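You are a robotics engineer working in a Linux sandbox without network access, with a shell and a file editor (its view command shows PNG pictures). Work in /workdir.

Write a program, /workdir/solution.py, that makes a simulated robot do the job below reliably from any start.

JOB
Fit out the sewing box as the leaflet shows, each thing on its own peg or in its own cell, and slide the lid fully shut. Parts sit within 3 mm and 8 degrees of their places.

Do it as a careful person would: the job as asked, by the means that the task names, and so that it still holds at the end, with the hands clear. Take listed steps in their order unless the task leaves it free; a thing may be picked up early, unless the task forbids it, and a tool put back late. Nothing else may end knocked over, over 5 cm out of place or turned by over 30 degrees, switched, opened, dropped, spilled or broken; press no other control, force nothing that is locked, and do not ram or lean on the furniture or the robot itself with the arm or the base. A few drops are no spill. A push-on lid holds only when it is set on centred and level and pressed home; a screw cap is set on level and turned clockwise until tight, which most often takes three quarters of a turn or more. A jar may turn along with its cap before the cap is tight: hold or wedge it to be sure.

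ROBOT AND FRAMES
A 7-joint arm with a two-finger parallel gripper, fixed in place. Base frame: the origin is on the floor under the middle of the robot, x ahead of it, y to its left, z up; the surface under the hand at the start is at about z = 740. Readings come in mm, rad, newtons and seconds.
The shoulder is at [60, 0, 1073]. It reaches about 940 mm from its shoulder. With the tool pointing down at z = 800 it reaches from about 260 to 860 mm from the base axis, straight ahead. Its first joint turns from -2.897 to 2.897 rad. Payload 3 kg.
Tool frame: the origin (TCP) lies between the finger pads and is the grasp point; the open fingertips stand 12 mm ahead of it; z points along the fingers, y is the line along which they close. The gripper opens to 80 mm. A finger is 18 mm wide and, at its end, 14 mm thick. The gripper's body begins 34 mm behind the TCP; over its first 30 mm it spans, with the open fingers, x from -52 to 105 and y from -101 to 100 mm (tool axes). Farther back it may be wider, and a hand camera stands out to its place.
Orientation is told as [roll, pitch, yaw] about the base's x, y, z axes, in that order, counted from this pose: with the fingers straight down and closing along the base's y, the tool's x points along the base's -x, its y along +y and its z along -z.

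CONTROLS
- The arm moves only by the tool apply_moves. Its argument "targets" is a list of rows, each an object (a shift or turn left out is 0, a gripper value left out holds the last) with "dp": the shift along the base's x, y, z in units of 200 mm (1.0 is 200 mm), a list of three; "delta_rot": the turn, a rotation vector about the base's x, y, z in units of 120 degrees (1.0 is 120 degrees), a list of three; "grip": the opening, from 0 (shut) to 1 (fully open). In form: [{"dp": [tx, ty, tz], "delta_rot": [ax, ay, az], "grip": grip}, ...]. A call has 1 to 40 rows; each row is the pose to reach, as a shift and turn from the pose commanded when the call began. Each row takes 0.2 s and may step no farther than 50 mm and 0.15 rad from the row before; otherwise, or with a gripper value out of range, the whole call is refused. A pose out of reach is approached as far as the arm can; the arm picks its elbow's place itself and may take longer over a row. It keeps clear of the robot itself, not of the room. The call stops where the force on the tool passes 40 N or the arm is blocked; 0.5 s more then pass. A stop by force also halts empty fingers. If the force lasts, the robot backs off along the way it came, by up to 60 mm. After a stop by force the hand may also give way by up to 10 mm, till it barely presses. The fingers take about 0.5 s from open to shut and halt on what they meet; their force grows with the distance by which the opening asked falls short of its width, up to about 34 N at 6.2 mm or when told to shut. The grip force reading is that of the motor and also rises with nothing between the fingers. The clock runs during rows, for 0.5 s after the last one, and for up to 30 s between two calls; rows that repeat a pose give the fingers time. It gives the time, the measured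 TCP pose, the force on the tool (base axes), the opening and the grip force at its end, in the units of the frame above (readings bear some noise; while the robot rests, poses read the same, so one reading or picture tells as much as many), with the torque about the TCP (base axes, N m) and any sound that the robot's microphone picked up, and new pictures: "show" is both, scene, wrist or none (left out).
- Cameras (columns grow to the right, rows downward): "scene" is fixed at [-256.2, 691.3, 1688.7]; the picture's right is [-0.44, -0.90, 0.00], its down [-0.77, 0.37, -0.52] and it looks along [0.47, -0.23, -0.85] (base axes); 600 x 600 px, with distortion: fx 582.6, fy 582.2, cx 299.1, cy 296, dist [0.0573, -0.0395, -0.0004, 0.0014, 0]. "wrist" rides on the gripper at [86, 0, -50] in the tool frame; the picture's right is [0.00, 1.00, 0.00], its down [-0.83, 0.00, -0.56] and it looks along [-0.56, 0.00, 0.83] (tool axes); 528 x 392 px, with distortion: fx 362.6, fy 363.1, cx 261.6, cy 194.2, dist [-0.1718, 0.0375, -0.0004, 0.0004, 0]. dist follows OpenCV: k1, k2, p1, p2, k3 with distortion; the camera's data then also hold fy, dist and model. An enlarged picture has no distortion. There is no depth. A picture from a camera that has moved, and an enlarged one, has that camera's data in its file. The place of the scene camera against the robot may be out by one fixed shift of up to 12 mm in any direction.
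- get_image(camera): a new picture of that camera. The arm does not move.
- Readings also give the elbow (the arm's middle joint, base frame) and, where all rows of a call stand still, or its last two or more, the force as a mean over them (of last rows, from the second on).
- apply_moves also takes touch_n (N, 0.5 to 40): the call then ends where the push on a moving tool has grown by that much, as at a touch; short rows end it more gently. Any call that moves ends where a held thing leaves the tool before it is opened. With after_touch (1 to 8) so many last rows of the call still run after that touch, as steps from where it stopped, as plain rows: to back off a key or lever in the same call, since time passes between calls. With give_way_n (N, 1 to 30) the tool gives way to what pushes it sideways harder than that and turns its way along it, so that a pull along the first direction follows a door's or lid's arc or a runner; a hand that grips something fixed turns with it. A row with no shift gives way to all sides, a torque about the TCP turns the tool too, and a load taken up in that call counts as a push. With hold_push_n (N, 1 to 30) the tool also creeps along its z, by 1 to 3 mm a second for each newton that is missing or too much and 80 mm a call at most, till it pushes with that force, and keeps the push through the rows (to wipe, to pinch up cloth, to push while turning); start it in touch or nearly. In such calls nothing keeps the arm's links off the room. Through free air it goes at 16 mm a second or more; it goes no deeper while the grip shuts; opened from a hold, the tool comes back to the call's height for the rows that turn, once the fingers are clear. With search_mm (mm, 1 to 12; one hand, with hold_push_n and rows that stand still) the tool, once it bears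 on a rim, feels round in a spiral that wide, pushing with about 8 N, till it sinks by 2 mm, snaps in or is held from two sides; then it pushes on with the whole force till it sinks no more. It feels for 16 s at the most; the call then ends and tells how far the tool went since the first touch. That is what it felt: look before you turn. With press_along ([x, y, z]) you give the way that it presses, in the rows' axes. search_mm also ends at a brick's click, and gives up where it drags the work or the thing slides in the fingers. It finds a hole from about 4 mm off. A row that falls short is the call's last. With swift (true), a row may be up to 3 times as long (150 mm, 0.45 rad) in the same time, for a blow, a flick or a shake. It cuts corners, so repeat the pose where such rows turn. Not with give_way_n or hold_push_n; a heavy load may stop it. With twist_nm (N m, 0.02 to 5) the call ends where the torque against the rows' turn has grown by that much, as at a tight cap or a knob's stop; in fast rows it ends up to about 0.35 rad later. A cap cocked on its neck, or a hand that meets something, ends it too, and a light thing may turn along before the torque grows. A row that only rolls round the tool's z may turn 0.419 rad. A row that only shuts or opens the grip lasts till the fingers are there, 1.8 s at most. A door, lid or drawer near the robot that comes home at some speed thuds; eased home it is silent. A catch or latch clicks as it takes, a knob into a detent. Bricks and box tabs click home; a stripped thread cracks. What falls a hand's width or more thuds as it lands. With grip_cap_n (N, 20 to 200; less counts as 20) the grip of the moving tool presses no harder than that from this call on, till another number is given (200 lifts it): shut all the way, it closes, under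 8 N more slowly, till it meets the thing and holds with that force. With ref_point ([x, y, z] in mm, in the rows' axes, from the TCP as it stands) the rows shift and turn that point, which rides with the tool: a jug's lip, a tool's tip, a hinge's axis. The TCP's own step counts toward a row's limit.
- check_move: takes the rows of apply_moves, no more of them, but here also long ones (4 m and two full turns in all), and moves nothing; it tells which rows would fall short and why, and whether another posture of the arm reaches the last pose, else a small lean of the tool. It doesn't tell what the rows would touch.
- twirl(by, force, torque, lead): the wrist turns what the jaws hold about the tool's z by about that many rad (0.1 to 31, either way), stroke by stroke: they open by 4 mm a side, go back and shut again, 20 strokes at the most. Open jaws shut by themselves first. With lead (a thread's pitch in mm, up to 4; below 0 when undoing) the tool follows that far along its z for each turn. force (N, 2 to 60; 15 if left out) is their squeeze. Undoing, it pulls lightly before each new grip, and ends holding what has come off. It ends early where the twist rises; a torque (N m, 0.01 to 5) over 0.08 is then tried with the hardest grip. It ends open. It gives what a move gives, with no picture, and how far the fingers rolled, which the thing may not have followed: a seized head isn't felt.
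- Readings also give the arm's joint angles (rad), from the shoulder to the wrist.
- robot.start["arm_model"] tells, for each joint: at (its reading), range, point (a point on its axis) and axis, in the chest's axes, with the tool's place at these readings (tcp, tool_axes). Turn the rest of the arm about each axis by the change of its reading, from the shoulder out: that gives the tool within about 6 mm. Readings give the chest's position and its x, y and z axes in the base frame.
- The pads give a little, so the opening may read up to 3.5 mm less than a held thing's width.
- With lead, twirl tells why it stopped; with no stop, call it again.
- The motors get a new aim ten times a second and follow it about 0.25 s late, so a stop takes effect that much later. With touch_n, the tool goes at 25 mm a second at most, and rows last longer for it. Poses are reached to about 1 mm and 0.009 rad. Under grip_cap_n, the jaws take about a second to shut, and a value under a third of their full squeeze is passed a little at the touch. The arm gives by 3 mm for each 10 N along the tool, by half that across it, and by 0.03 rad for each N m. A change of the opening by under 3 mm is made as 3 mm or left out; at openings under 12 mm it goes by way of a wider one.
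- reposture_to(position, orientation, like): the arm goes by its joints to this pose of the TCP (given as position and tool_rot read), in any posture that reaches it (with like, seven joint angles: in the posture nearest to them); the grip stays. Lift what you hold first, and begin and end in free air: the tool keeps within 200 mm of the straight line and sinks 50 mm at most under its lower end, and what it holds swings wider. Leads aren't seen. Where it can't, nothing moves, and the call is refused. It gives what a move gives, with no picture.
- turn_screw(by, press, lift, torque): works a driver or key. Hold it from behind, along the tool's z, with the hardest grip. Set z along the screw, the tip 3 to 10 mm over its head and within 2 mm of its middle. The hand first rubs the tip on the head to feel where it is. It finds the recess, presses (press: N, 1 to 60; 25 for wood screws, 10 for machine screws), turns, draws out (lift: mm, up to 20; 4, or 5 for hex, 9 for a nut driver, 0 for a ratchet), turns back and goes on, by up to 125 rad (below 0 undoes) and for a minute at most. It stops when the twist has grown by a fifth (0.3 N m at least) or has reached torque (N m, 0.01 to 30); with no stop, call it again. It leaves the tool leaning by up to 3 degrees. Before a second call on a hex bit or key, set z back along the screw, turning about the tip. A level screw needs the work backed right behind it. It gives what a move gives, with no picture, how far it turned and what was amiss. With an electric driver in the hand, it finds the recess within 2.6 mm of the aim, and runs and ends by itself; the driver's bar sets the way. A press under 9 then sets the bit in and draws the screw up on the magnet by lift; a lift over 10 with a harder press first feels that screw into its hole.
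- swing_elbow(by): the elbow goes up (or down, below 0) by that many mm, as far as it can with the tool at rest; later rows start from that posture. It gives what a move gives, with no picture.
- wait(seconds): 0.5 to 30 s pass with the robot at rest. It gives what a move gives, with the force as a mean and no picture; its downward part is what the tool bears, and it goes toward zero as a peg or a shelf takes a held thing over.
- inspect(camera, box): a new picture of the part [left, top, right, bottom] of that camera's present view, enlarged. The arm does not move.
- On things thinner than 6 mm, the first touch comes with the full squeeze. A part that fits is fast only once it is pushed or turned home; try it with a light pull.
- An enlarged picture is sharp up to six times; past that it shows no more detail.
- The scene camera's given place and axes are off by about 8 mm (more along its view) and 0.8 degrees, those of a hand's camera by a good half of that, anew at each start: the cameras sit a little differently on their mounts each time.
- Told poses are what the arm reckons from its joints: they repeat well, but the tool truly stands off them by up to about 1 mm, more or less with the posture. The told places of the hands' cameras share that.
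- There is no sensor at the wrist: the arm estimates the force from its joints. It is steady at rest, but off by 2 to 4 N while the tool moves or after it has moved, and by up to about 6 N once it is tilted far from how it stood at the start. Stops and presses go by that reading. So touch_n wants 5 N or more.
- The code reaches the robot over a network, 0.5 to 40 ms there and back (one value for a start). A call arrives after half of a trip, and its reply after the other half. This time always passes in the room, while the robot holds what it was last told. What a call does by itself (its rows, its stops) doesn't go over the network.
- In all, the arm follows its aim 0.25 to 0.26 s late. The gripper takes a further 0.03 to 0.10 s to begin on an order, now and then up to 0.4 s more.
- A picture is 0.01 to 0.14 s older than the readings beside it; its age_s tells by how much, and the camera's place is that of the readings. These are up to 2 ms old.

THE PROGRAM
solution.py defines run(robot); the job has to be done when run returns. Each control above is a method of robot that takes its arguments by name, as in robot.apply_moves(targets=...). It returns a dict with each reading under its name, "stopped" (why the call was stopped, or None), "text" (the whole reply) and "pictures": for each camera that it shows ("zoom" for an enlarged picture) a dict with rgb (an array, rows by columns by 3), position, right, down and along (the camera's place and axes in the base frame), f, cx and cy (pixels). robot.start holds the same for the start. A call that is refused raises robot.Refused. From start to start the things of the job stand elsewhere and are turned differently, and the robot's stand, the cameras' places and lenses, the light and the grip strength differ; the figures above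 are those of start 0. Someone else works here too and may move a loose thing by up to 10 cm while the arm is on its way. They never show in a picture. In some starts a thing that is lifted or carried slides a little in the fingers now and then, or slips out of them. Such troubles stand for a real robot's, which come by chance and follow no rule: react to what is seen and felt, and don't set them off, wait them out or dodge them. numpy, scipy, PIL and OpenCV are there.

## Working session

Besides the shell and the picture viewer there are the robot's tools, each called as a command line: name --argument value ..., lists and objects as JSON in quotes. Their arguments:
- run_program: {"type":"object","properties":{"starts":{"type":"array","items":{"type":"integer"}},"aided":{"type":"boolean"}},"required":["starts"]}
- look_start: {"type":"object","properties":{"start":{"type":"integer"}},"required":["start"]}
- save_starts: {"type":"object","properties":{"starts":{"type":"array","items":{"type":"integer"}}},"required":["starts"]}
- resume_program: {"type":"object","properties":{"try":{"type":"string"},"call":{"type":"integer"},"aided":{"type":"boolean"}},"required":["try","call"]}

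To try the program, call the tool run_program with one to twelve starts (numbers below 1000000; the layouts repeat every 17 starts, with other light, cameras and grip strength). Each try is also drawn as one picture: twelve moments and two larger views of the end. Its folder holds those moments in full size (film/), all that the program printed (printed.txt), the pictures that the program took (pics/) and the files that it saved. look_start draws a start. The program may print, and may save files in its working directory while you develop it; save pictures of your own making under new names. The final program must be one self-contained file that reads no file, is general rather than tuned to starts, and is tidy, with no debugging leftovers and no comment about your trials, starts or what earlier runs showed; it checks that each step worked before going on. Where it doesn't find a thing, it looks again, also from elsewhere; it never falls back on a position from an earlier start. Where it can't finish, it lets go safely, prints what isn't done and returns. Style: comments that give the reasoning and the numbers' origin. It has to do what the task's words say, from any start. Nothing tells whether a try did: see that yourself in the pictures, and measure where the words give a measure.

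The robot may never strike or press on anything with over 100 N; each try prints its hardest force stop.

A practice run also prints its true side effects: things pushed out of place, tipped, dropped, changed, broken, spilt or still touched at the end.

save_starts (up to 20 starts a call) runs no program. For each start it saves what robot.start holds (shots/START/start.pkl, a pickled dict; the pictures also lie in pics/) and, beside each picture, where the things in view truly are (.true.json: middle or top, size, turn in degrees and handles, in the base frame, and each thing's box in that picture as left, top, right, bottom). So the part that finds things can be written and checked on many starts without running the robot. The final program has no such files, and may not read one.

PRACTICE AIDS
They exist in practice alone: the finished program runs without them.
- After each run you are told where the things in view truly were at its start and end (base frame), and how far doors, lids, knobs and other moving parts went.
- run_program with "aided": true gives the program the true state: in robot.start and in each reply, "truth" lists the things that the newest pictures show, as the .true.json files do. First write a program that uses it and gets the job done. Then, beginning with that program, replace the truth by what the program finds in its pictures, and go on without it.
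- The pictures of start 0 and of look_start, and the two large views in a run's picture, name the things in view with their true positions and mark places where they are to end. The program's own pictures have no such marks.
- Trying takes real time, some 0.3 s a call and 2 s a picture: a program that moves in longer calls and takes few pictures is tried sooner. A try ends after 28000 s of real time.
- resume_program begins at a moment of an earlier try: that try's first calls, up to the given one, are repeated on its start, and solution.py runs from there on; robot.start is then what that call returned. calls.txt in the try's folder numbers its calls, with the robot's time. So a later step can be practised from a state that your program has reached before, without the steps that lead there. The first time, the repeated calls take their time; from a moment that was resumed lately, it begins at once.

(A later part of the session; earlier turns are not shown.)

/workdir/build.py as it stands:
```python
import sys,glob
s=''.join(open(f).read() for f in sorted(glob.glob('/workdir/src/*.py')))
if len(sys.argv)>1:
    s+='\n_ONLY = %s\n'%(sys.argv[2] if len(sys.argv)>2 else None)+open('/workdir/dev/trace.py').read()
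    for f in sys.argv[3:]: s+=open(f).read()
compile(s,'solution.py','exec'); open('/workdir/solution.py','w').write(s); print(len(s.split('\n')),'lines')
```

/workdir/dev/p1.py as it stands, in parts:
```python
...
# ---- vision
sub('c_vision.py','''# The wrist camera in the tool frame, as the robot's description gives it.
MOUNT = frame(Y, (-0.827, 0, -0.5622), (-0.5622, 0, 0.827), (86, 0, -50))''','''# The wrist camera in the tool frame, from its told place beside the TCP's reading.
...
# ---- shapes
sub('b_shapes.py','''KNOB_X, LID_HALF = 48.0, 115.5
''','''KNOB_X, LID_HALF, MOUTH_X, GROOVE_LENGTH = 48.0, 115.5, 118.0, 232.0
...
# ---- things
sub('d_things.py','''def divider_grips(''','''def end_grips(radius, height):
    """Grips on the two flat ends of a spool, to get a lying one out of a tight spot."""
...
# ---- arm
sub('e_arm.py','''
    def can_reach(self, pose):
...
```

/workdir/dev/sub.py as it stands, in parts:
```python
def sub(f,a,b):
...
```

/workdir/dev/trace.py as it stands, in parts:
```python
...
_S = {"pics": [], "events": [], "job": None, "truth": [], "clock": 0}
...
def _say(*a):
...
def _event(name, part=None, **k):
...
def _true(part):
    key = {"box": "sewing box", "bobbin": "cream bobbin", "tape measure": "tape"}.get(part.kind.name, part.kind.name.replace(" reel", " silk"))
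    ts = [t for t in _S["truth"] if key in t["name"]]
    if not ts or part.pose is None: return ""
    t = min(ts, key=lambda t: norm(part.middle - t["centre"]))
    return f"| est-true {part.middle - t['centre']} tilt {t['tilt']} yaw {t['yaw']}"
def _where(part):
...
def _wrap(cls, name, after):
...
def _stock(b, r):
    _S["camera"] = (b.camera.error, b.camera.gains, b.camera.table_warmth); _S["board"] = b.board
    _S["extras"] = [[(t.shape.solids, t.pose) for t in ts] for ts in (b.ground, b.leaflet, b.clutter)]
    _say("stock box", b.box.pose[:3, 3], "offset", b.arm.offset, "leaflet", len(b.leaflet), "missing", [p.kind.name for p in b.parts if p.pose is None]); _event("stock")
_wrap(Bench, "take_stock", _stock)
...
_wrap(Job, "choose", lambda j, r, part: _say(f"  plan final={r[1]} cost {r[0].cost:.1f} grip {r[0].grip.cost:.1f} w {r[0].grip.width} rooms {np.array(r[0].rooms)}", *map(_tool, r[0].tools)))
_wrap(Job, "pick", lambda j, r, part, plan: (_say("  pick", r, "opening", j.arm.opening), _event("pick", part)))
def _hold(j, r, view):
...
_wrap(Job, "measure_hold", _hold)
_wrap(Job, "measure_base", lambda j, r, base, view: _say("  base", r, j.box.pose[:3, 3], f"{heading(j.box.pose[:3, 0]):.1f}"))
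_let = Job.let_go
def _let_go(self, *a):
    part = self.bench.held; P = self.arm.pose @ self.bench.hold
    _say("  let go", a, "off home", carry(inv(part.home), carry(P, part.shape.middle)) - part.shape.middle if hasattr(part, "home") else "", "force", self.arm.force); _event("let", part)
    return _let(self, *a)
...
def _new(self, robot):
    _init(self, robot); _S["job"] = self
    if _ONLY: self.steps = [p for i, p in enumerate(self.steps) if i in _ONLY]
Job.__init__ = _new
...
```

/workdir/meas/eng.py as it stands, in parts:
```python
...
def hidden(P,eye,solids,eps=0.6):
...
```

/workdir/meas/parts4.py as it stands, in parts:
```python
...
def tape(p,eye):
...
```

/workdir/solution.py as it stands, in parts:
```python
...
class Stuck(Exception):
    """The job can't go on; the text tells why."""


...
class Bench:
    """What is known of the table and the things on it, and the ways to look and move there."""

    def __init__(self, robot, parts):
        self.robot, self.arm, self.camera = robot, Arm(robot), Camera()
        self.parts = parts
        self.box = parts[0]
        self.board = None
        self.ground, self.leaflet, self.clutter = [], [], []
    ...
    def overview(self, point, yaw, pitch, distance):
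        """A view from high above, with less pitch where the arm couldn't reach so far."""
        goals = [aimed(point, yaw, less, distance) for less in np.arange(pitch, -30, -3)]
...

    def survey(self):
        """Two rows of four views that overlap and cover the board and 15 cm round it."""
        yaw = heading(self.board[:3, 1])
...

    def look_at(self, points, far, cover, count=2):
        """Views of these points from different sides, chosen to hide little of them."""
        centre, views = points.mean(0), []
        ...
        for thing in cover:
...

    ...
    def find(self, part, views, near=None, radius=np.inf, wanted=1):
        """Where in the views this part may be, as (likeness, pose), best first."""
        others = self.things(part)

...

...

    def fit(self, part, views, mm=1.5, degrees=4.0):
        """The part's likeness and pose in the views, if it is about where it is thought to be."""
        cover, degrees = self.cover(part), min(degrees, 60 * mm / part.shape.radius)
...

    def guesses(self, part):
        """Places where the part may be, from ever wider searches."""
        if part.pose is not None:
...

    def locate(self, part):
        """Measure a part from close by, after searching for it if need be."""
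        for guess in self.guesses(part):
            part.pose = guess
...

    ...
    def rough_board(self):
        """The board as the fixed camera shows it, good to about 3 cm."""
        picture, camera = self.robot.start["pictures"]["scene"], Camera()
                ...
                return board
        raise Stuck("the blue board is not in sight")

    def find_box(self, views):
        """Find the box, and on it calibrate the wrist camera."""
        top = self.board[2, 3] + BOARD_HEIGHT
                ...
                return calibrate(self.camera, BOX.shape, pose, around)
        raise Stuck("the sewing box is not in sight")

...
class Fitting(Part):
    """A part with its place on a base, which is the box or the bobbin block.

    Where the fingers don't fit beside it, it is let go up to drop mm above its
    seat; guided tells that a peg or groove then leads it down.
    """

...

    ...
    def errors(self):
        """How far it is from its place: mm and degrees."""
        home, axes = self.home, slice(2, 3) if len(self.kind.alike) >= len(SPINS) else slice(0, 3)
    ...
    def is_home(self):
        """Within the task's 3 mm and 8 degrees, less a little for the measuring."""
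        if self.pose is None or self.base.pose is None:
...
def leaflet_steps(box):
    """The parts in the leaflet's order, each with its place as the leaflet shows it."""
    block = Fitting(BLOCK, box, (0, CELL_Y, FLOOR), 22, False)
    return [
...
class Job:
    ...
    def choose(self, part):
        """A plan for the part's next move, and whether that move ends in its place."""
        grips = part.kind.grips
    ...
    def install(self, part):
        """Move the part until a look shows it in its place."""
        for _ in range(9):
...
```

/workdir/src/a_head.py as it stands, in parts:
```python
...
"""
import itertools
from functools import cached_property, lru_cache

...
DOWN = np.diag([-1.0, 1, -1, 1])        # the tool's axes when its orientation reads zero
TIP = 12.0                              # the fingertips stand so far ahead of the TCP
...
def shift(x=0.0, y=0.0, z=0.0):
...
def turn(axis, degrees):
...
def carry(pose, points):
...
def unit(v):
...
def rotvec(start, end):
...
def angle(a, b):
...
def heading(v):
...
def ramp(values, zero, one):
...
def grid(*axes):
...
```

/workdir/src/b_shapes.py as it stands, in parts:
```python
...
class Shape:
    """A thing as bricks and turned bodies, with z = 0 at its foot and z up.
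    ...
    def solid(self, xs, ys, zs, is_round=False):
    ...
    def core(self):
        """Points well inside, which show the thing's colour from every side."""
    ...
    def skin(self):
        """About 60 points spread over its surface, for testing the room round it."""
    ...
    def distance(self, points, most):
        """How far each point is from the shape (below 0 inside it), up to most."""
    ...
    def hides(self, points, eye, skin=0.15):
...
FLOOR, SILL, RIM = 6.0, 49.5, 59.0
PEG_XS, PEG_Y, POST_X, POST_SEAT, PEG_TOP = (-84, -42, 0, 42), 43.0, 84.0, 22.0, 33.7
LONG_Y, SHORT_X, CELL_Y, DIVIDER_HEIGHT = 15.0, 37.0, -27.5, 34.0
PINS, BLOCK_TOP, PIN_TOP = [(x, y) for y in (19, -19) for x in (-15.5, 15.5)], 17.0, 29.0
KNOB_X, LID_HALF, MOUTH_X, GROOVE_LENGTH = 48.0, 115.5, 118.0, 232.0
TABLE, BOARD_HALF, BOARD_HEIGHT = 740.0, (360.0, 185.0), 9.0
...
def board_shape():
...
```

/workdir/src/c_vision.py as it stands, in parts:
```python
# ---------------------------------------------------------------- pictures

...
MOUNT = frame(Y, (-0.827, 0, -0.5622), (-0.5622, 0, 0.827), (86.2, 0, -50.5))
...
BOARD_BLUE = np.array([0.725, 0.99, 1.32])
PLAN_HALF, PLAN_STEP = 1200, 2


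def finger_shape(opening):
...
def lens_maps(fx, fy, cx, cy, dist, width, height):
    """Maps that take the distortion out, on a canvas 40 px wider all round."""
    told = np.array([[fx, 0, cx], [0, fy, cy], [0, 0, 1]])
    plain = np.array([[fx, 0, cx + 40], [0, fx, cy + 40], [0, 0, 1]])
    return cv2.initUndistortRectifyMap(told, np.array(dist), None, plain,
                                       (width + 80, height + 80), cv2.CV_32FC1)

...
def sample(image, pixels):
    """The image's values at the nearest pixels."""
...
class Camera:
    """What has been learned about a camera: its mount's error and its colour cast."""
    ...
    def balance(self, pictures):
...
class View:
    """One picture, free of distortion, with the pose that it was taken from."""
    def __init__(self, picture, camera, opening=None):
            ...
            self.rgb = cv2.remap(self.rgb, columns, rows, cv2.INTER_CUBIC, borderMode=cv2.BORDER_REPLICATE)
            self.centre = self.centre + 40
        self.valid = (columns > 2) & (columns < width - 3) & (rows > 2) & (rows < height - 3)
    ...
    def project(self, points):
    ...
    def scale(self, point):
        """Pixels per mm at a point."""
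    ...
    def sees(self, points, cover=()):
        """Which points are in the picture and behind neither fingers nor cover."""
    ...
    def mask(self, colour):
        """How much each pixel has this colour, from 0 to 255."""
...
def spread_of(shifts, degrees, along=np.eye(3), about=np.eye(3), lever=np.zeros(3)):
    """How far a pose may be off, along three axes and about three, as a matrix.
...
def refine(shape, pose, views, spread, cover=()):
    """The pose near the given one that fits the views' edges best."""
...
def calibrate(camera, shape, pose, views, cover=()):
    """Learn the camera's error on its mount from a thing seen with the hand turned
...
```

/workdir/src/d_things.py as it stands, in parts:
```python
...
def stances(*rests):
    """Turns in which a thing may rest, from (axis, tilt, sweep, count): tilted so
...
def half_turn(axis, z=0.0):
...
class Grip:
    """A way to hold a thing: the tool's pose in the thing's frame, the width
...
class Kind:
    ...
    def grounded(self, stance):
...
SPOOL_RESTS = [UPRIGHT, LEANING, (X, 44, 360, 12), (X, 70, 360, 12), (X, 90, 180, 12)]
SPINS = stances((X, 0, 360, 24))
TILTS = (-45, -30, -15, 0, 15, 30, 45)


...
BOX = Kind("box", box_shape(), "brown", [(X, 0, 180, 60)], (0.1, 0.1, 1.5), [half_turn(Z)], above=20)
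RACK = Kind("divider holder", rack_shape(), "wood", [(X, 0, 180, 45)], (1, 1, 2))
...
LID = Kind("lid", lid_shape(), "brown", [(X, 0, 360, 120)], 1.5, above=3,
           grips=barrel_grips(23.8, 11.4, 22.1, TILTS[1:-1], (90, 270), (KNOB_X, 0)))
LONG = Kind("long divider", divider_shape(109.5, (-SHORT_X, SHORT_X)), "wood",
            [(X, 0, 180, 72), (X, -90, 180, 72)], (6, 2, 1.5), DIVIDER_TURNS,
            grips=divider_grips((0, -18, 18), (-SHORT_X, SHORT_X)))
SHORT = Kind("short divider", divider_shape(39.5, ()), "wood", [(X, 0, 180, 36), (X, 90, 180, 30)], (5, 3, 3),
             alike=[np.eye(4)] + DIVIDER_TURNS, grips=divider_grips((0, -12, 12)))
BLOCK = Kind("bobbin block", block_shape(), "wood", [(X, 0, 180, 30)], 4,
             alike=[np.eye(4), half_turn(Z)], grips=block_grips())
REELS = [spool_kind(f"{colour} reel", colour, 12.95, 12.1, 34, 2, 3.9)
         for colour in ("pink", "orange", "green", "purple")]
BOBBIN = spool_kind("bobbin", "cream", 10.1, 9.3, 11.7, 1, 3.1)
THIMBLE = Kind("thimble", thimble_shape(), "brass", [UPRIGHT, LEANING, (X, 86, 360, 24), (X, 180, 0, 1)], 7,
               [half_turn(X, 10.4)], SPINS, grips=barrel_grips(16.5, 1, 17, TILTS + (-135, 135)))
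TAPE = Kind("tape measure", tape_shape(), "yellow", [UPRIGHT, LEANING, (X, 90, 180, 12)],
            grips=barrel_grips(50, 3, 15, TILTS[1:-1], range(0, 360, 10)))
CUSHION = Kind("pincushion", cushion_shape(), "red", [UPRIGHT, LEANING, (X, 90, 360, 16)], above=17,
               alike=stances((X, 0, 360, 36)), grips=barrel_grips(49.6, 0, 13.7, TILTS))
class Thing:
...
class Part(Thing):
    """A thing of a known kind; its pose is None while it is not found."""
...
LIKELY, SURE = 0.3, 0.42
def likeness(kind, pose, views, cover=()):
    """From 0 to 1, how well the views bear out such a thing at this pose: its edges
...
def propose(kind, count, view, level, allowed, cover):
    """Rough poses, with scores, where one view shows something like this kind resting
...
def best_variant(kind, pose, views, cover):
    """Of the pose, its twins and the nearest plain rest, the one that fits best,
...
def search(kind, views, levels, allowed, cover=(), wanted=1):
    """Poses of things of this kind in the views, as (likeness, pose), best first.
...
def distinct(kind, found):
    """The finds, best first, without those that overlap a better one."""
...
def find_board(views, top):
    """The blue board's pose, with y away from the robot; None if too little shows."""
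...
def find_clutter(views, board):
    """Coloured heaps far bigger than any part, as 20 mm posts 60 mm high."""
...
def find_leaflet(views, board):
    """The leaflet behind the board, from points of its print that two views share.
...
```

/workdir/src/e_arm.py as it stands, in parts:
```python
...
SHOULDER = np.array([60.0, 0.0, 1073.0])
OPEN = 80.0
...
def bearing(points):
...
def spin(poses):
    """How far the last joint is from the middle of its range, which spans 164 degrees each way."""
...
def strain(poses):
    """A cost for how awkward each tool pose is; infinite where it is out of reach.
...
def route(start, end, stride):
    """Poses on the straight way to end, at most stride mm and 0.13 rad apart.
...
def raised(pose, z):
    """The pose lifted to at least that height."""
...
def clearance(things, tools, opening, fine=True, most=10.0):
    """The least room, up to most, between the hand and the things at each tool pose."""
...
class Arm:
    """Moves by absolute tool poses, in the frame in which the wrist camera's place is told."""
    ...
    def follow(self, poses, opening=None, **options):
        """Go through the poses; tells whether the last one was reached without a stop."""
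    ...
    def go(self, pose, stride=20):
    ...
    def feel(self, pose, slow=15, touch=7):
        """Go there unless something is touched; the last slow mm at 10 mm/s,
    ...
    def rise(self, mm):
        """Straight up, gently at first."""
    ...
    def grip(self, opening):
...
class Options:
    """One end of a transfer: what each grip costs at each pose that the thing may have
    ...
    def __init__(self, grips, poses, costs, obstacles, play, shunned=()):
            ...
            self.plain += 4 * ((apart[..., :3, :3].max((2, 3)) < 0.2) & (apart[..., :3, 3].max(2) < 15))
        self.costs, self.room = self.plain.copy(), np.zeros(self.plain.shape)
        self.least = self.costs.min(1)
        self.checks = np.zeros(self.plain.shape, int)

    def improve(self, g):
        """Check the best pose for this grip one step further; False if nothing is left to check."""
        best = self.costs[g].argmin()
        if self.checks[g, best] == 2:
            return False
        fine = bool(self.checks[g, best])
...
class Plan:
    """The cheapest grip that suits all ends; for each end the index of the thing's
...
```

```bash
cd /workdir && cat > src/f_bench.py <<'E'
# ------------------------------------------------------------------- bench

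class Stuck(Exception):
    """The job can't go on; the text tells why."""


def aimed(point, yaw, pitch, far):
    """The tool pose that puts a point in the middle of the wrist picture, so far away."""
    return shift(*point) @ turn(Z, yaw) @ turn(Y, pitch) @ DOWN @ shift(*-carry(MOUNT, far * Z))


def best_of(found):
    return max(found, key=lambda pair: pair[0])


class Bench:
    """What is known of the table and the things on it, and the ways to look and move there."""

    def __init__(self, robot, box, lid, others):
        self.robot, self.arm, self.camera = robot, Arm(robot), Camera()
        self.box, self.lid, self.parts = box, lid, [box, lid, *others]
        self.board = None
        self.ground, self.leaflet, self.clutter = [], [], []
        self.held, self.hold = None, None       # the part in the fingers and its pose in the tool frame

    def known(self, *but):
        """The parts that stand somewhere known; one in the fingers doesn't count."""
        return [part for part in self.parts if part.pose is not None and part not in (self.held, *but)]

    def things(self, *but):
        return self.known(*but) + self.leaflet + self.clutter

    def obstacles(self, *but):
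        return self.ground + self.things(*but)

    def cover(self, *but):
        """All that may hide something; the lid is clear."""
        held = [self.held] if self.held not in (None, self.lid, *but) else []
        return self.known(self.lid, *but) + self.leaflet + held

    def in_box(self, points):
        return (abs(carry(inv(self.box.pose), points)[..., :2]) < (118, 75.5)).all(-1)

    def on_table(self, points):
        """Which points lie where a part may be: on the table, within 16 cm of the board."""
        x, y, _ = carry(inv(self.board), points).T
        return (abs(x) < BOARD_HALF[0] + 160) & (y > -BOARD_HALF[1] - 50) & (y < BOARD_HALF[1] + 160)

    # ---- moving

    def travel(self, goal, opening=None):
        """Up, across and down to a pose, as low as leaves the hand and its load 12 mm of room."""
        arm, obstacles = self.arm, self.obstacles()
        for high in max(arm.aim[2, 3], goal[2, 3]) + np.arange(0, 400, 20):
            start, end = raised(arm.aim, high), raised(goal, high)
            tools = np.array(route(start, end, 15))
            if clearance(obstacles, tools, OPEN, False, 15).min() < 15:
                continue
            if self.held:
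                load = carry(self.hold, self.held.shape.skin)
                if distance(obstacles, np.array([carry(tool, load) for tool in tools]), 12).min() < 12:
                    continue
            if clearance(obstacles, tools, OPEN, True, 12).min() >= 12:
                break
        stride, poses = 30 if self.held else 45, []
        for a, b in itertools.pairwise([arm.aim, start, end, goal]):
            if not np.allclose(a, b):
                # The arm lags behind: a repeated row keeps it from cutting the corner.
                poses += route(a, b, stride) + [b]
        return arm.follow(poses, opening)

    # ---- looking

    def snap(self):
        view = View(self.robot.get_image(camera="wrist")["pictures"]["wrist"], self.camera, self.arm.opening)
        if self.held:
            self.held.pose = view.tool @ self.hold
        return view

    def view_from(self, goal):
        self.travel(goal, None if self.held else OPEN)
        return self.snap()

    def overview(self, point, yaw, pitch, far):
        """A view from high above, with less pitch where the arm couldn't reach so far."""
        goals = np.array([aimed(point, yaw, less, far) for less in np.arange(pitch, -30, -3)])
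        return self.view_from(goals[np.maximum(strain(goals), 6).argmin()])

    def survey(self, swing=0):
        """Two rows of four views that overlap and cover the board and 15 cm round it."""
        yaw = heading(self.board[:3, 1]) + swing
        spots = [(x, -80, 30, 340) for x in (345, 115, -115, -345)]
        spots += [(x, 170, 25, 370) for x in (-345, -115, 115, 345)]
        return [self.overview(carry(self.board, (x, y, 5)), yaw, pitch, far) for x, y, pitch, far in spots]

    def look_at(self, points, far, cover, count=2):
        """Views of these points from different sides, chosen to hide little of them."""
        centre, views = points.mean(0), []
        goals = np.array([aimed(centre, yaw, pitch, far * factor) for yaw, pitch, factor
                          in grid(np.arange(0, 360, 20), (-20, -5, 10, 25), (1, 1.4))])
        eyes = (goals @ MOUNT)[:, :3, 3]
        costs = strain(goals) + 6 * (norm(eyes - centre, axis=1) / far - 1)
        costs[clearance(self.obstacles(), goals, OPEN, False, 25) < 20] = np.inf
        for thing in cover:
            if norm(thing.middle - centre) < thing.shape.radius + 100:
                back = inv(thing.pose)
                costs += [15 * thing.shape.hides(carry(back, points), carry(back, eye)).mean() for eye in eyes]
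        while len(views) < count and np.isfinite(costs.min()):
            best = (costs + abs(spin(goals) - spin(self.arm.aim)) / 60).argmin()
            views.append(self.view_from(goals[best]))
            costs += 12 * ramp(unit(eyes - centre) @ unit(eyes[best] - centre), np.cos(0.8), np.cos(0.25))
        return views

    def look_at_part(self, part):
        points = carry(part.pose, part.kind.core[:16])
        return self.look_at(points, 145 + 0.9 * part.shape.radius, self.cover(part))

    def find(self, part, views, near=None, radius=np.inf, wanted=1):
        """Where in the views this part may be, as (likeness, pose), best first."""
        others, cover, top = self.things(part), self.cover(part), self.board[2, 3] + BOARD_HEIGHT

        def allowed(points, inside=False):
            close = True if near is None else norm((points - near)[:, :2], axis=1) < radius
            right_side = True if part is self.box else self.in_box(points) == inside
            return close & right_side & self.on_table(points) & (distance(others, points, 1) > 0)

        found = search(part.kind, views, [top - 3], allowed, cover, wanted)
        if near is not None and part is not self.box and self.in_box(near):
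            # In the box it may lie on the floor, on the block or on top of a peg.
            levels = top + np.array([SILL, RIM] if part is self.lid else [FLOOR, FLOOR + 14, FLOOR + 28])
            found += search(part.kind, views, levels, lambda points: allowed(points, True), cover)
        return distinct(part.kind, found)

    def fit(self, part, views):
        """The part's likeness and pose in the views, if it is about where it is thought to be."""
        cover, spread = self.cover(part), spread_of(1.5, min(4, 90 / part.shape.radius))
        return best_variant(part.kind, refine(part.shape, part.pose, views, spread, cover), views, cover)

    def guesses(self, part):
        """Places where the part may be, from ever wider searches."""
        if part.pose is not None:
            last = np.r_[part.middle[:2], self.board[2, 3]]
            yield part.pose
            yield from [pose for _, pose in self.find(part, self.look_at(last[None], 300, []), last)[:2]]
        for swing in (90, 0):
            yield from [pose for _, pose in self.find(part, self.survey(swing))[:3]]
            if part is not self.box:
                views = self.look_at(self.box.middle[None], 230 + swing / 2, [], 3)
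                yield from [pose for _, pose in self.find(part, views, self.box.middle, 140)[:2]]

    def locate(self, part):
        """Measure a part from close by, after searching for it if need be.
        Gives the views that show it; none if it isn't found."""
        for guess in self.guesses(part):
            part.pose = guess
            views, expected = self.look_at_part(part), part.middle
            if part is not self.box and self.in_box(expected):
                self.track(self.box, views)
            found = [self.fit(part, views)]
            if found[0][0] < 0.6:
                found += self.find(part, views, expected, 25 + 0.3 * part.shape.radius)
            if best_of(found)[0] < LIKELY:
                found += self.find(part, views, expected)
            score, pose = best_of(found)
            if score > LIKELY and norm(carry(pose, part.shape.middle) - expected) > 25:
                part.pose = pose
                views = self.look_at_part(part)
                score, pose = self.fit(part, views)
            if score > LIKELY:
                part.pose = pose
                return views
        part.pose = None
        return []

    def find_tab(self, tape, views):
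        """Turn the tape measure's pose so that x points to its metal tab.  The tab
        shows as a gap in the yellow of the case, in views that face it."""
        tab, spins = grid([25.7, 27], [-2.2, 0, 2.2], [6.5, 9, 11.5]), stances((X, 0, 360, 180))
        gap, yellow = np.zeros((2, len(spins)))
        for side in (0, 120, 240, None):
            for view in views:
                eye = carry(inv(tape.pose), view.eye)
                for i, spun in enumerate(spins):
                    points = carry(spun, tab)
                    points = carry(tape.pose, points[tape.shape.hides(points, 2 * points[0] - eye, 1)])
                    points = points[view.sees(points, self.cover())]
                    shares = sample(view.mask("yellow"), view.project(points)) / 255
                    gap[i], yellow[i] = gap[i] + (1 - shares).sum(), yellow[i] + shares.sum()
            if (gap - yellow).max() > 6 or side is None:
                break
            undercut = carry(tape.pose @ turn(Z, side), [(23.5, 0, 1)])
            views = self.look_at(undercut, 160, self.cover(), 1)
        tape.pose = tape.pose @ spins[(gap - yellow).argmax()]

    def track(self, part, views):
        """Follow the box, or the block in it: both are light and get shoved a little.
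        Tells whether the views show it near where it was."""
        cover = self.cover(part)
        poses = [refine(part.shape, part.pose, views, spread_of((mm, mm, 0.1), (0.02, 0.02, mm / 3)), cover)
                 for mm in (1, 3)]
        score, pose = best_of((likeness(part.kind, pose, views, cover) * handicap, pose)
                              for pose, handicap in zip(poses, (1, 0.9)))
        # Rightly placed, the box has a likeness of 0.55 or more; the block is half hidden.
        seen = score > (0.45 if part is self.box else 0.2)
        if seen:
            self.move(part, pose)
        return seen

    def move(self, base, pose):
        """Note a new pose of the box or the block; what is in the box has gone along."""
        change = pose @ inv(base.pose)
        for part in self.known(base) if base is self.box else []:
            if self.in_box(part.middle):
                part.pose = change @ part.pose
        base.pose = pose

    def relocate(self, base):
        """Measure the box or the block anew, wherever it is now."""
        before = base.pose
        found = self.locate(base)
        after, base.pose = base.pose, before
        if not found:
            raise Stuck(f"the {base.kind.name} is no longer in sight")
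        self.move(base, min((after @ same for same in base.kind.alike), key=lambda p: norm(rotvec(before, p))))

    def watch_box(self):
        """An enlarged view of the box from the fixed camera."""
        whole = View(self.robot.start["pictures"]["scene"], Camera())
        middle, half = whole.project(self.box.middle) - MARGIN, 130 * whole.scale(self.box.middle)
        corners = np.clip(np.r_[middle - half, middle + half], 0, whole.rgb.shape[0] - 2 * MARGIN)
        reply = self.robot.inspect(camera="scene", box=[int(c) for c in corners])
        return View(reply["pictures"]["zoom"], whole.camera)

    def shoved(self, before, after):
        """How far the box has moved toward its closed end between two such views.
        The white and grey arm is left out."""
        points = carry(self.box.pose, grid(np.arange(-100, 60), np.arange(-60, 60), [30]))
        tones = sample(before.tones, before.project(points))
        coloured = np.ptp(tones, axis=1) > 0.12 * tones.max(1)
        changes = [np.minimum(abs(sample(after.tones, after.project(points - mm * self.box.pose[:3, 0]))
                                  - tones), 1)[coloured].sum() for mm in range(30)]
        return np.argmin(changes)

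    # ---- taking stock

    def rough_board(self):
        """The board as the fixed camera shows it, good to about 3 cm."""
        picture, camera = self.robot.start["pictures"]["scene"], Camera()
        for yaw in (0, 40, -80):
            if yaw:     # the arm may have hidden it
                self.arm.go(shift(*SHOULDER) @ turn(Z, yaw) @ shift(*-SHOULDER) @ self.arm.aim)
                picture = self.robot.get_image(camera="scene")["pictures"]["scene"]
            camera.balance([picture])
            board = find_board([View(picture, camera)], TABLE + BOARD_HEIGHT)
            if board is not None:
                return board
        raise Stuck("the blue board is not in sight")

    def find_box(self, views):
        """Find the box, and on it calibrate the wrist camera."""
        top = self.board[2, 3] + BOARD_HEIGHT
        rough = [guess for view in views for guess in propose(BOX, BOX.usual, view, top, self.on_table, ())]
        for _, pose, _ in sorted(rough, key=lambda guess: -guess[0])[:3]:
            middle = carry(pose, BOX.shape.middle)
            around = [self.overview(middle, bearing(middle) + yaw, pitch, 290)
                      for yaw, pitch in ((-75, 5), (-40, 35), (0, -10), (45, 30), (90, 0), (130, 25))]
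            # Views with the box off their middle keep its heading apart from the camera's roll.
            around += [view for view in views if view.sees(carry(pose, BOX.shape.edges[:, :3])).mean() > 0.4]
            self.camera.error = np.eye(4)
            pose = calibrate(self.camera, BOX.shape, pose, around)
            score, pose = best_of((likeness(BOX, p, around), p) for p in (pose, pose @ half_turn(Z)))
            if score > 0.15:
                return calibrate(self.camera, BOX.shape, pose, around)
        raise Stuck("the sewing box is not in sight")

    def take_stock(self):
        """Find everything before anything is moved, so that the hand can keep clear of it."""
        self.board = self.rough_board()
        views = self.survey()
        self.camera.balance([{"rgb": view.rgb} for view in views])
        self.box.pose = self.find_box(views)
        self.board = find_board(views, self.box.pose[2, 3])
        if self.board is None:
            raise Stuck("the blue board is not in sight")
        table = Shape(1).solid((-900, 900), (-600, 600), (-200, 0))
        self.ground = [Thing(board_shape(), self.board), Thing(table, self.board)]
        self.leaflet, self.clutter = find_leaflet(views[4:], self.board), find_clutter(views, self.board)
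        # Big things first: they hide the small ones.
        kinds = sorted({part.kind for part in self.parts[1:]},
                       key=lambda kind: (kind is not RACK, -kind.shape.radius, kind.name))
        sure = [self.box]
        for kind in kinds:
            parts = [part for part in self.parts if part.kind is kind]
            for part, (score, pose) in zip(parts, self.find(parts[0], views, wanted=len(parts))):
                part.pose = pose
                sure += [part] * bool(score > SURE)
        for part in self.parts:
            if part not in sure:
                self.locate(part)


E
cat > src/g_job.py <<'E'
# --------------------------------------------------------------------- job

class Fitting(Part):
    """A part with its place on a base, which is the box or the bobbin block.

    Where the fingers don't fit beside it, it is let go up to drop mm above its
    seat; guided tells that a peg or groove then leads it down.
    """

    def __init__(self, kind, base, place, drop=0, guided=True):
        super().__init__(kind)
        self.base, self.place, self.drop, self.guided = base, place, drop, guided

    @property
    def home(self):
        return self.base.pose @ self.place

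    def errors(self):
        """How far it is from its place: mm and degrees."""
        home, poses = self.home, [self.pose @ same for same in self.kind.alike]
        if self.kind.is_round:
            degrees = min(angle(pose[:3, 2], home[:3, 2]) for pose in poses)
        else:
            degrees = np.degrees(min(norm(rotvec(home, pose)) for pose in poses))
        return norm(self.middle - carry(home, self.shape.middle)), degrees

    def is_home(self):
        """Within the task's 3 mm and 8 degrees, less a little for the measuring."""
        if self.pose is None or self.base.pose is None:
            return False
        mm, degrees = self.errors()
        return mm < 2.5 and degrees < 7


def leaflet_steps(box):
    """The parts in the leaflet's order, each with its place as the leaflet shows it.
    A divider's x points away from the tall wall at one of its ends."""
    block = Fitting(BLOCK, box, shift(0, CELL_Y, FLOOR), 22, guided=False)
    return [
        Fitting(LONG, box, shift(0, LONG_Y, FLOOR)),
        *(Fitting(SHORT, box, shift(x, CELL_Y, FLOOR) @ turn(Z, 90)) for x in (-SHORT_X, SHORT_X)),
        *(Fitting(reel, box, shift(x, PEG_Y, FLOOR), 24) for reel, x in zip(REELS, PEG_XS)),
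        Fitting(THIMBLE, box, shift(POST_X, PEG_Y, POST_SEAT), 10),
        block,
        *(Fitting(BOBBIN, block, shift(*pin, BLOCK_TOP), 10) for pin in PINS),
        Fitting(TAPE, box, shift(CELL_X, CELL_Y, FLOOR), 22, guided=False),
        Fitting(CUSHION, box, shift(-CELL_X, CELL_Y, FLOOR), 30, guided=False),
    ]


class Job:
    def __init__(self, robot):
        self.box, self.lid = Part(BOX), Part(LID)
        self.steps = leaflet_steps(self.box)
        self.bench = Bench(robot, self.box, self.lid, [Part(RACK), *self.steps])
        self.arm = self.bench.arm
        self.width = self.grasped = 0.0     # of the held part: its true width, and the opening read
        self.failed = []                    # tool poses at which taking the present part has failed

    # ---- planning

    def takes(self, part):
        """The options for taking the part from where it is; the pads need 3 mm of play each."""
        pose, kind = part.pose, part.kind
        if len(kind.alike) >= len(SPINS) and abs(pose[2, 2]) < 0.998:
            # Spin a leaning round thing in thought so that one of the grips closes level.
            pose = pose @ turn(Z, heading(pose[2, :2]))
        poses = [pose @ same for same in kind.alike]
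        return Options(kind.grips, poses, 0, self.bench.obstacles(part), 6, self.failed)

    def gives(self, part, grips, drops):
        """The options for letting the part go at these heights over its seat; the pads open by 2 mm each."""
        poses = [shift(z=drop) @ part.home @ same for drop in drops for same in part.kind.alike]
        costs = np.repeat(drops, len(part.kind.alike)) * (0.15 if part.guided else 0.5)
        return Options(grips, poses, costs, self.bench.obstacles(part), 4)

    def parks(self, part, grips, stance):
        """The options for setting the part down in this stance on a free spot of the board."""
        bench, shape = self.bench, part.shape
        spots = carry(bench.board, grid(np.arange(-330, 331, 15), np.arange(-150, 151, 15), [BOARD_HEIGHT]))
        awkward = abs(norm((spots - SHOULDER)[:, :2], axis=1) - 540) / 12
        centred = part.kind.grounded(stance)
        centred = shift(*-carry(centred, shape.middle)[:2]) @ centred
        poses, costs = [], []
        for spun in SPINS:
            if not poses or shape.radius > 30:
                points = spots[:, None] + carry(spun @ centred, shape.skin[:14])
                room = distance(bench.things(part), points, 70).min(1)
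                inward = (BOARD_HALF - abs(carry(inv(bench.board), points)[..., :2])).min((1, 2))
                scores = np.where((room > 6) & (inward > 5), room + np.minimum(inward, 50) - awkward, -np.inf)
            poses.append(shift(*spots[scores.argmax()] + 0.3 * Z) @ spun @ centred)
            costs.append(0 if np.isfinite(scores.max()) else np.inf)
        return Options(grips, poses, costs, bench.obstacles(part), 8)

    def choose(self, part):
        """A plan for the part's next move, and whether that move ends in its place."""
        grips, takes = part.kind.grips, self.takes(part)
        gives = self.gives(part, grips, np.arange(0.3, part.drop + 1, max(part.drop / 9, 1.2)))
        direct, ideal = Plan(takes, gives), Plan(gives)
        # Standing it up first is a second move, worth it only for a much better plan.
        if direct.cost < ideal.cost + 9:
            return direct, True
        upright = Plan(takes, self.parks(part, grips, UPRIGHT_POSE))
        if direct.cost < upright.cost + ideal.cost:
            return direct, True
        if np.isfinite(upright.cost):
            return upright, False
        # Upside down it takes two quarter turns; so it does from where only its ends are free.
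        return Plan(takes, self.parks(part, grips, LYING_POSE)), False

    # ---- handling

    def pick(self, part, plan, views):
        """Take the part; False if it has moved since the views or isn't held as planned."""
        arm, bench, width = self.arm, self.bench, plan.grip.width
        relative = inv(part.pose) @ plan.tools[0]
        opening = width + 6 + 2 * np.clip(plan.rooms[0] - 3, 0, 4)
        if bench.travel(shift(z=50) @ plan.tools[0], opening):
            view, cover = bench.snap(), bench.cover(part)
            pose = refine(part.shape, part.pose, [view] + views, spread_of(0.5, 15 / part.shape.radius), cover)
            in_sight = view.sees(carry(pose, part.kind.core), cover).mean() > 0.5
            if in_sight and likeness(part.kind, pose, [view], cover) < 0.2:
                return False
            tool = pose @ relative
            arm.go(shift(z=45) @ tool)
            if arm.feel(tool) or norm(arm.pose[:3, 3] - tool[:3, 3]) < 1.5:
                arm.grip(0)
                # The pads give, so the opening reads up to 3.5 mm under the width.
                if max(1, width - 4.5) < arm.opening < width + 2:
                    bench.held, bench.hold = part, inv(arm.pose) @ pose
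                    bench.hold[1, 3] = inv(relative)[1, 3]      # the pads have centred it
                    self.width, self.grasped = width, arm.opening
                    arm.rise(45)
                    return self.still_held()
                arm.grip(opening)
            arm.rise(50)
        self.failed.append(plan.tools[0])
        return False

    def still_held(self):
        bench = self.bench
        if self.arm.opening < max(0.8, self.grasped - 3):
            bench.held.pose, bench.held = self.arm.pose @ bench.hold, None
        return bench.held is not None

    def measure_hold(self, view):
        """See how the part sits in the fingers.  One view tells distance poorly, so the
        part is taken to slide only as gravity pulls it, and to pivot between the pads."""
        bench, fits = self.bench, []
        part, axes = bench.held, view.tool[:3, :3]
        along = np.c_[np.cross(axes[:, 1], Z), axes[:, 1], Z]
        lever = part.middle - carry(view.tool, (0, 0, TIP - 5))
        for mm, degrees, handicap in ((0.6, 1, 1), (4, 7, 0.9)):
            degrees = min(degrees, 120 * mm / part.shape.radius)
            spread = spread_of((0.3, 0.3, mm), (0.5, degrees, 0.5), along, axes, lever)
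            pose = refine(part.shape, part.pose, [view], spread)
            fits.append((handicap * likeness(part.kind, pose, [view]), pose))
        score, pose = best_of(fits)
        if score > 0.2:
            part.pose, bench.hold = pose, inv(view.tool) @ pose
        return score

    def carry_to(self, tool):
        """Take the held part there and measure it in the fingers; the view, or None if it is lost."""
        self.bench.travel(tool)
        if not self.still_held():
            return None
        view = self.bench.snap()
        self.measure_hold(view)
        return view

    def let_go(self, opening):
        bench = self.bench
        bench.held.pose, bench.held = self.arm.pose @ bench.hold, None
        self.arm.grip(opening)
        self.arm.rise(50)

    def lower_divider(self, part, goal):
        """A divider has 0.5 mm of play at each end.  So it is dipped in at the tall wall
        first, laid against that wall, and only then levelled and led down into its ribs."""
        arm, home = self.arm, part.home
        end, dip = part.shape.solids[:, 0].min(), 2 * (part.kind is LONG)
        way = []
        for x, z, degrees in ((2, 60, dip), (2, 40, dip), (-1, 40, dip), (-1, 37, dip / 3), (-0.5, 30, 0)):
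            change = shift(end + x, 0, z) @ turn(Y, -degrees) @ shift(-end)
            way += route(way[-1] if way else arm.aim, home @ change @ inv(home) @ goal, 2.5 if z < 60 else 10)
        # The bevels need some push to guide it.
        return arm.follow(way, touch_n=12) and arm.feel(goal, touch=12)

    def set_in(self, part, plan):
        """Carry the held part over its place, aim by a picture, and lower it by feel."""
        arm, bench, tool = self.arm, self.bench, plan.tools[-1]
        for aside in ((0, 0), (0, 0), (0, 1.2), (0, -1.2), (1.2, 0), (-1.2, 0)):
            foot = carry(tool @ bench.hold, part.shape.skin)[:, 2].min()
            view = self.carry_to(shift(z=self.box.pose[2, 3] + RIM + 13 - foot) @ tool)
            if view is None:
                return
            for base in dict.fromkeys([self.box, part.base]):
                if not bench.track(base, [view]):
                    bench.relocate(base)
            gives = self.gives(part, [Grip(inv(bench.hold), self.width)], np.arange(0.3, part.drop + 2, 0.6))
            gives.prefer(tool)
            plan = Plan(gives)
            if np.isinf(plan.cost):
                break
            tool = plan.tools[0]
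            if norm((tool - view.tool)[:2, 3]) > 10 or norm(arm.aim[:3, 3] - view.tool[:3, 3]) > 10:
                continue        # too far from where the picture was taken: aim again
            goal = shift(*part.home[:3, :2] @ aside) @ tool
            arm.go(raised(goal, arm.aim[2, 3]))
            reached = self.lower_divider(part, goal) if part.kind in (LONG, SHORT) else arm.feel(goal, 25)
            if not self.still_held():
                return
            if reached or arm.pose[2, 3] < goal[2, 3] + 1.5:
                self.let_go(self.width + 4 + 2 * np.clip(plan.rooms[0] - 3, 0, 3))
                part.pose = part.home
                return
        self.set_down(part)

    def set_down(self, part, plan=None):
        """Set the held part on a free spot, to be taken again from there."""
        arm, bench = self.arm, self.bench
        for stance in (UPRIGHT_POSE, LYING_POSE):
            if plan is None or np.isinf(plan.cost):
                plan = Plan(self.parks(part, [Grip(inv(bench.hold), self.width)], stance))
        if np.isinf(plan.cost):
            raise Stuck(f"there is no way to set the {part.kind.name} down")
        planned = plan.tools[-1]
        goal = planned @ inv(plan.grip.pose)
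        if self.carry_to(shift(z=30) @ planned) is None:
            return
        # Of the poses that look alike, take the one that turns the hand least.
        tool = min((goal @ same @ inv(bench.hold) for same in part.kind.alike),
                   key=lambda pose: norm(rotvec(planned, pose)))
        arm.go(shift(z=20) @ tool)
        arm.feel(shift(z=-0.8) @ tool)
        self.let_go(self.width + 12)

    def install(self, part):
        """Move the part until a look shows it in its place."""
        self.failed = []
        for _ in range(9):
            views = self.bench.locate(part)
            if not views:
                return False
            if part.is_home():
                # The block's pins keep their order only if its pose isn't turned end for end.
                part.pose = min((part.pose @ same for same in part.kind.alike),
                                key=lambda pose: norm(rotvec(part.home, pose)))
                return True
            if part.kind is TAPE:
                self.bench.find_tab(part, views)
            plan, final = self.choose(part)
            if np.isinf(plan.cost):
                return False
            if self.pick(part, plan, views):
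                (self.set_in if final else self.set_down)(part, plan)
        return False

    def recheck(self):
        """Before the lid goes on: see that no part was put out of place by a later one."""
        bench = self.bench
        views = bench.look_at(carry(self.box.pose, [(0, 0, FLOOR)]), 220, bench.cover(), 3)
        if not bench.track(self.box, views):
            bench.relocate(self.box)
        for part in self.steps:
            if part.is_home():
                score, pose = bench.fit(part, views)
                # A part that the others hide too much for a fit is taken to be where it was seen.
                part.pose = pose if score > SURE else part.pose
            if not part.is_home() and part.base.pose is not None:
                self.install(part)

    # ---- the lid

    def lid_pose(self, depth, lift=0.5):
        """The lid with its nose so far into the grooves, and so high over the sill."""
        return self.box.pose @ shift(MOUTH_X + LID_HALF - depth, 0, SILL + lift)

    def lid_depth(self):
        """How far the lid is in its grooves; 0 if it is elsewhere."""
        if self.lid.pose is None:
            return 0
        start = self.lid_pose(0)
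        x, y, z = carry(inv(start) @ self.lid.pose, (KNOB_X, 0, 0))
        return KNOB_X - x if np.hypot(y, z) < 4 and norm(rotvec(start, self.lid.pose)) < 0.1 else 0

    def lid_at(self, depth):
        return Options(LID.grips, [self.lid_pose(depth)], 0, self.bench.obstacles(self.lid), 6)

    def enter_lid(self, plan):
        """Lead the held lid half way into its grooves.  Their mouth is 6 mm high and narrows
        to 4; the lid is 3 thick.  If its nose misses, the light box is shoved along without
        a force that could be felt, so the fixed camera watches the box."""
        arm, bench = self.arm, self.bench
        for lift in (1.5, 2.7, 0.3, 3.9):
            if self.carry_to(self.lid_pose(-20, 30) @ inv(bench.hold)) is None:
                return
            tools = [self.lid_pose(depth, high) @ inv(bench.hold)
                     for depth, high in ((-12, lift), (6, lift), (20, lift - 1), (130, 0.5))]
            arm.go(raised(tools[0], arm.aim[2, 3]))
            arm.feel(tools[0])
            # The hand's small error of angle tells at the nose, 16 cm away: make up for it.
            nose = carry(bench.hold, (-LID_HALF, 0, 0))
            tools[:3] = [shift(*carry(tools[0], nose) - carry(arm.pose, nose)) @ tool for tool in tools[:3]]
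            before = bench.watch_box()
            arm.follow(route(arm.aim, tools[0], 2) + route(*tools[:2], 2) + route(*tools[1:3], 2), touch_n=15)
            if bench.shoved(before, bench.watch_box()) < 5:
                arm.follow(route(arm.aim, tools[3], 5), touch_n=20)
                if self.still_held():
                    self.let_go(self.width + 12)
                return
            arm.go(tools[0], 4)
            arm.rise(30)
            bench.relocate(self.box)
        self.set_down(self.lid)

    def push_lid(self):
        """Push the lid home with one finger behind the knob, so that only its own weight
        rubs in the grooves.  2 mm more than the way needs move the box, not the lid."""
        arm, play = self.arm, 4
        plan = Plan(self.takes(self.lid), self.lid_at(GROOVE_LENGTH + play + 2))
        if np.isinf(plan.cost):
            raise Stuck("the lid's knob is out of reach")
        start, end = plan.tools
        self.bench.travel(shift(z=25) @ start, plan.grip.width + 2 * play)
        if arm.feel(start):
            arm.feel(end, 20, 20)
            arm.go(shift(*play * self.box.pose[:3, 0]) @ arm.aim, 2)
            self.lid.pose = self.lid_pose(GROOVE_LENGTH)
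        arm.rise(50)

    def shut_lid(self):
        """Move the lid until a look shows it shut."""
        self.failed = []
        for _ in range(9):
            views = self.bench.locate(self.lid)
            if not views:
                return False
            depth = self.lid_depth()
            if depth > GROOVE_LENGTH - 1.2:
                return True
            if depth > 0:
                self.push_lid()
                continue
            plan = Plan(self.takes(self.lid), self.lid_at(-20), self.lid_at(130))
            if np.isinf(plan.cost):
                raise Stuck("the lid can't be brought to its grooves")
            if self.pick(self.lid, plan, views):
                self.enter_lid(plan)
        return False

    # ---- the whole

    def work(self):
        """Do all steps; tells whether the lid is shut.  It stays off while a part is amiss."""
        self.bench.take_stock()
        for part in self.steps:
            if part.base is self.box or part.base.is_home():
                self.install(part)
        self.recheck()
        return all(part.is_home() for part in self.steps) and self.shut_lid()

    def retire(self):
        """Put down what is still held, and take the hand clear."""
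        arm, bench = self.arm, self.bench
        if bench.held:
            with contextlib.suppress(Stuck):
                self.set_down(bench.held)
        if bench.held:
            arm.feel(shift(z=TABLE - arm.aim[2, 3]) @ arm.aim)
            self.let_go(OPEN)
        arm.go(raised(arm.aim, TABLE + 220))


def run(robot):
    job, shut = Job(robot), False
    try:
        shut = job.work()
    except (Stuck, robot.Refused) as trouble:
        print("Stopped:", trouble)
    with contextlib.suppress(robot.Refused):
        job.retire()
    undone = [f"the {part.kind.name} is not in its place" for part in job.steps if not part.is_home()]
    undone += ["the lid is not shut"] * (not shut)
    print("Not done: " + "; ".join(undone) if undone else "Done: all parts are in place and the lid is shut.")
E
cd dev && cat > p2.py <<'E'
from sub import sub
sub('a_head.py','import itertools\n','import contextlib\nimport itertools\n')
sub('b_shapes.py','''LONG_Y, SHORT_X, CELL_Y, DIVIDER_HEIGHT = 15.0, 37.0, -27.5, 34.0''','''LONG_Y, SHORT_X, CELL_X, CELL_Y, DIVIDER_HEIGHT = 15.0, 37.0, 74.75, -27.5, 34.0''')
sub('c_vision.py','''PLAN_HALF, PLAN_STEP = 1200, 2
''','''PLAN_HALF, PLAN_STEP = 1200, 2
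MARGIN = 40     # px by which a picture grows all round as its distortion is taken out
''')
sub('c_vision.py','''    """Maps that take the distortion out, on a canvas 40 px wider all round."""''','''    """Maps that take the distortion out."""''')
sub('c_vision.py','''[[fx, 0, cx + 40], [0, fx, cy + 40], [0, 0, 1]]''','''[[fx, 0, cx + MARGIN], [0, fx, cy + MARGIN], [0, 0, 1]]''')
sub('c_vision.py','''(width + 80, height + 80)''','''(width + 2 * MARGIN, height + 2 * MARGIN)''')
sub('c_vision.py','''self.centre + 40''','''self.centre + MARGIN''')
sub('d_things.py','''SPINS = stances((X, 0, 360, 24))
''','''SPINS = stances((X, 0, 360, 24))
UPRIGHT_POSE, LYING_POSE = np.eye(4), turn(Y, -90)
''')
sub('e_arm.py','''        self.costs, self.room = self.plain.copy(), np.zeros(self.plain.shape)
        self.least = self.costs.min(1)
        self.checks = np.zeros(self.plain.shape, int)
''','''        self.costs, self.room = self.plain.copy(), np.zeros(self.plain.shape)
        self.least = self.costs.min(1)
        self.checks = np.zeros(self.plain.shape, int)

    def prefer(self, tool):
        """Charge for turning the hand away from this pose."""
        self.plain += abs(spin(self.tools) - spin(tool)) / 15
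        self.costs = self.plain.copy()
''')
sub('/workdir/dev/trace.py','''_wrap(Job, "pick", lambda j, r, part, plan: (''','''_wrap(Job, "pick", lambda j, r, part, *a: (''')
sub('/workdir/dev/trace.py','''_wrap(Job, "measure_base", lambda j, r, base, view: _say("  base", r, j.box.pose[:3, 3], f"{heading(j.box.pose[:3, 0]):.1f}"))''',
'''def _track(b, r, part, views):
    last = _S.get("box"); _S["box"] = b.box.pose
    if not r or (last is not None and norm((last - b.box.pose)[:3, 3]) > 0.9): _say("  track", part.kind.name, r, f"{likeness(part.kind, part.pose, views, b.cover(part)):.2f}", b.box.pose[:3, 3], f"{heading(b.box.pose[:3, 0]):.1f}"); _event("track", part)
_wrap(Bench, "track", _track)
_wrap(Bench, "shoved", lambda b, r, *a: _say("  shoved", r, "force", b.arm.force))
_wrap(Bench, "find_tab", lambda b, r, part, *a: _say("  tab", _where(part), _true(part)))
_wrap(Job, "lid_depth", lambda j, r: _say(f"  lid depth {r:.1f}", carry(inv(j.lid_pose(0)), j.lid.pose[:3, 3]), np.degrees(rotvec(j.lid_pose(0), j.lid.pose))))
_wrap(Job, "recheck", lambda j, r: (_say("recheck", " ".join(_S.pop("sc", [])), [f"{p.errors()[0]:.1f}" for p in j.steps if p.pose is not None and p.base.pose is not None]), _event("recheck")))''')
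sub('/workdir/dev/trace.py','''"offset", b.arm.offset,''','''"offset", b.arm.offset, " ".join(_S.pop("sc", [])),''')
sub('/workdir/dev/trace.py','''"box": "sewing box",''','''"box": "sewing box", "divider holder": "XX",''')
sub('/workdir/dev/trace.py','''    if _ONLY: self.steps''','''    if _ONLY is not None: self.steps''')
sub('/workdir/dev/trace.py','''_say("  let go", a, "off home"''','''_say("  let go", "off home"''')
E
python3 p2.py && cd .. && python3 build.py dev '[]' && OMP_NUM_THREADS=1 python3 -c "import solution"
```

```text
2023 lines
```

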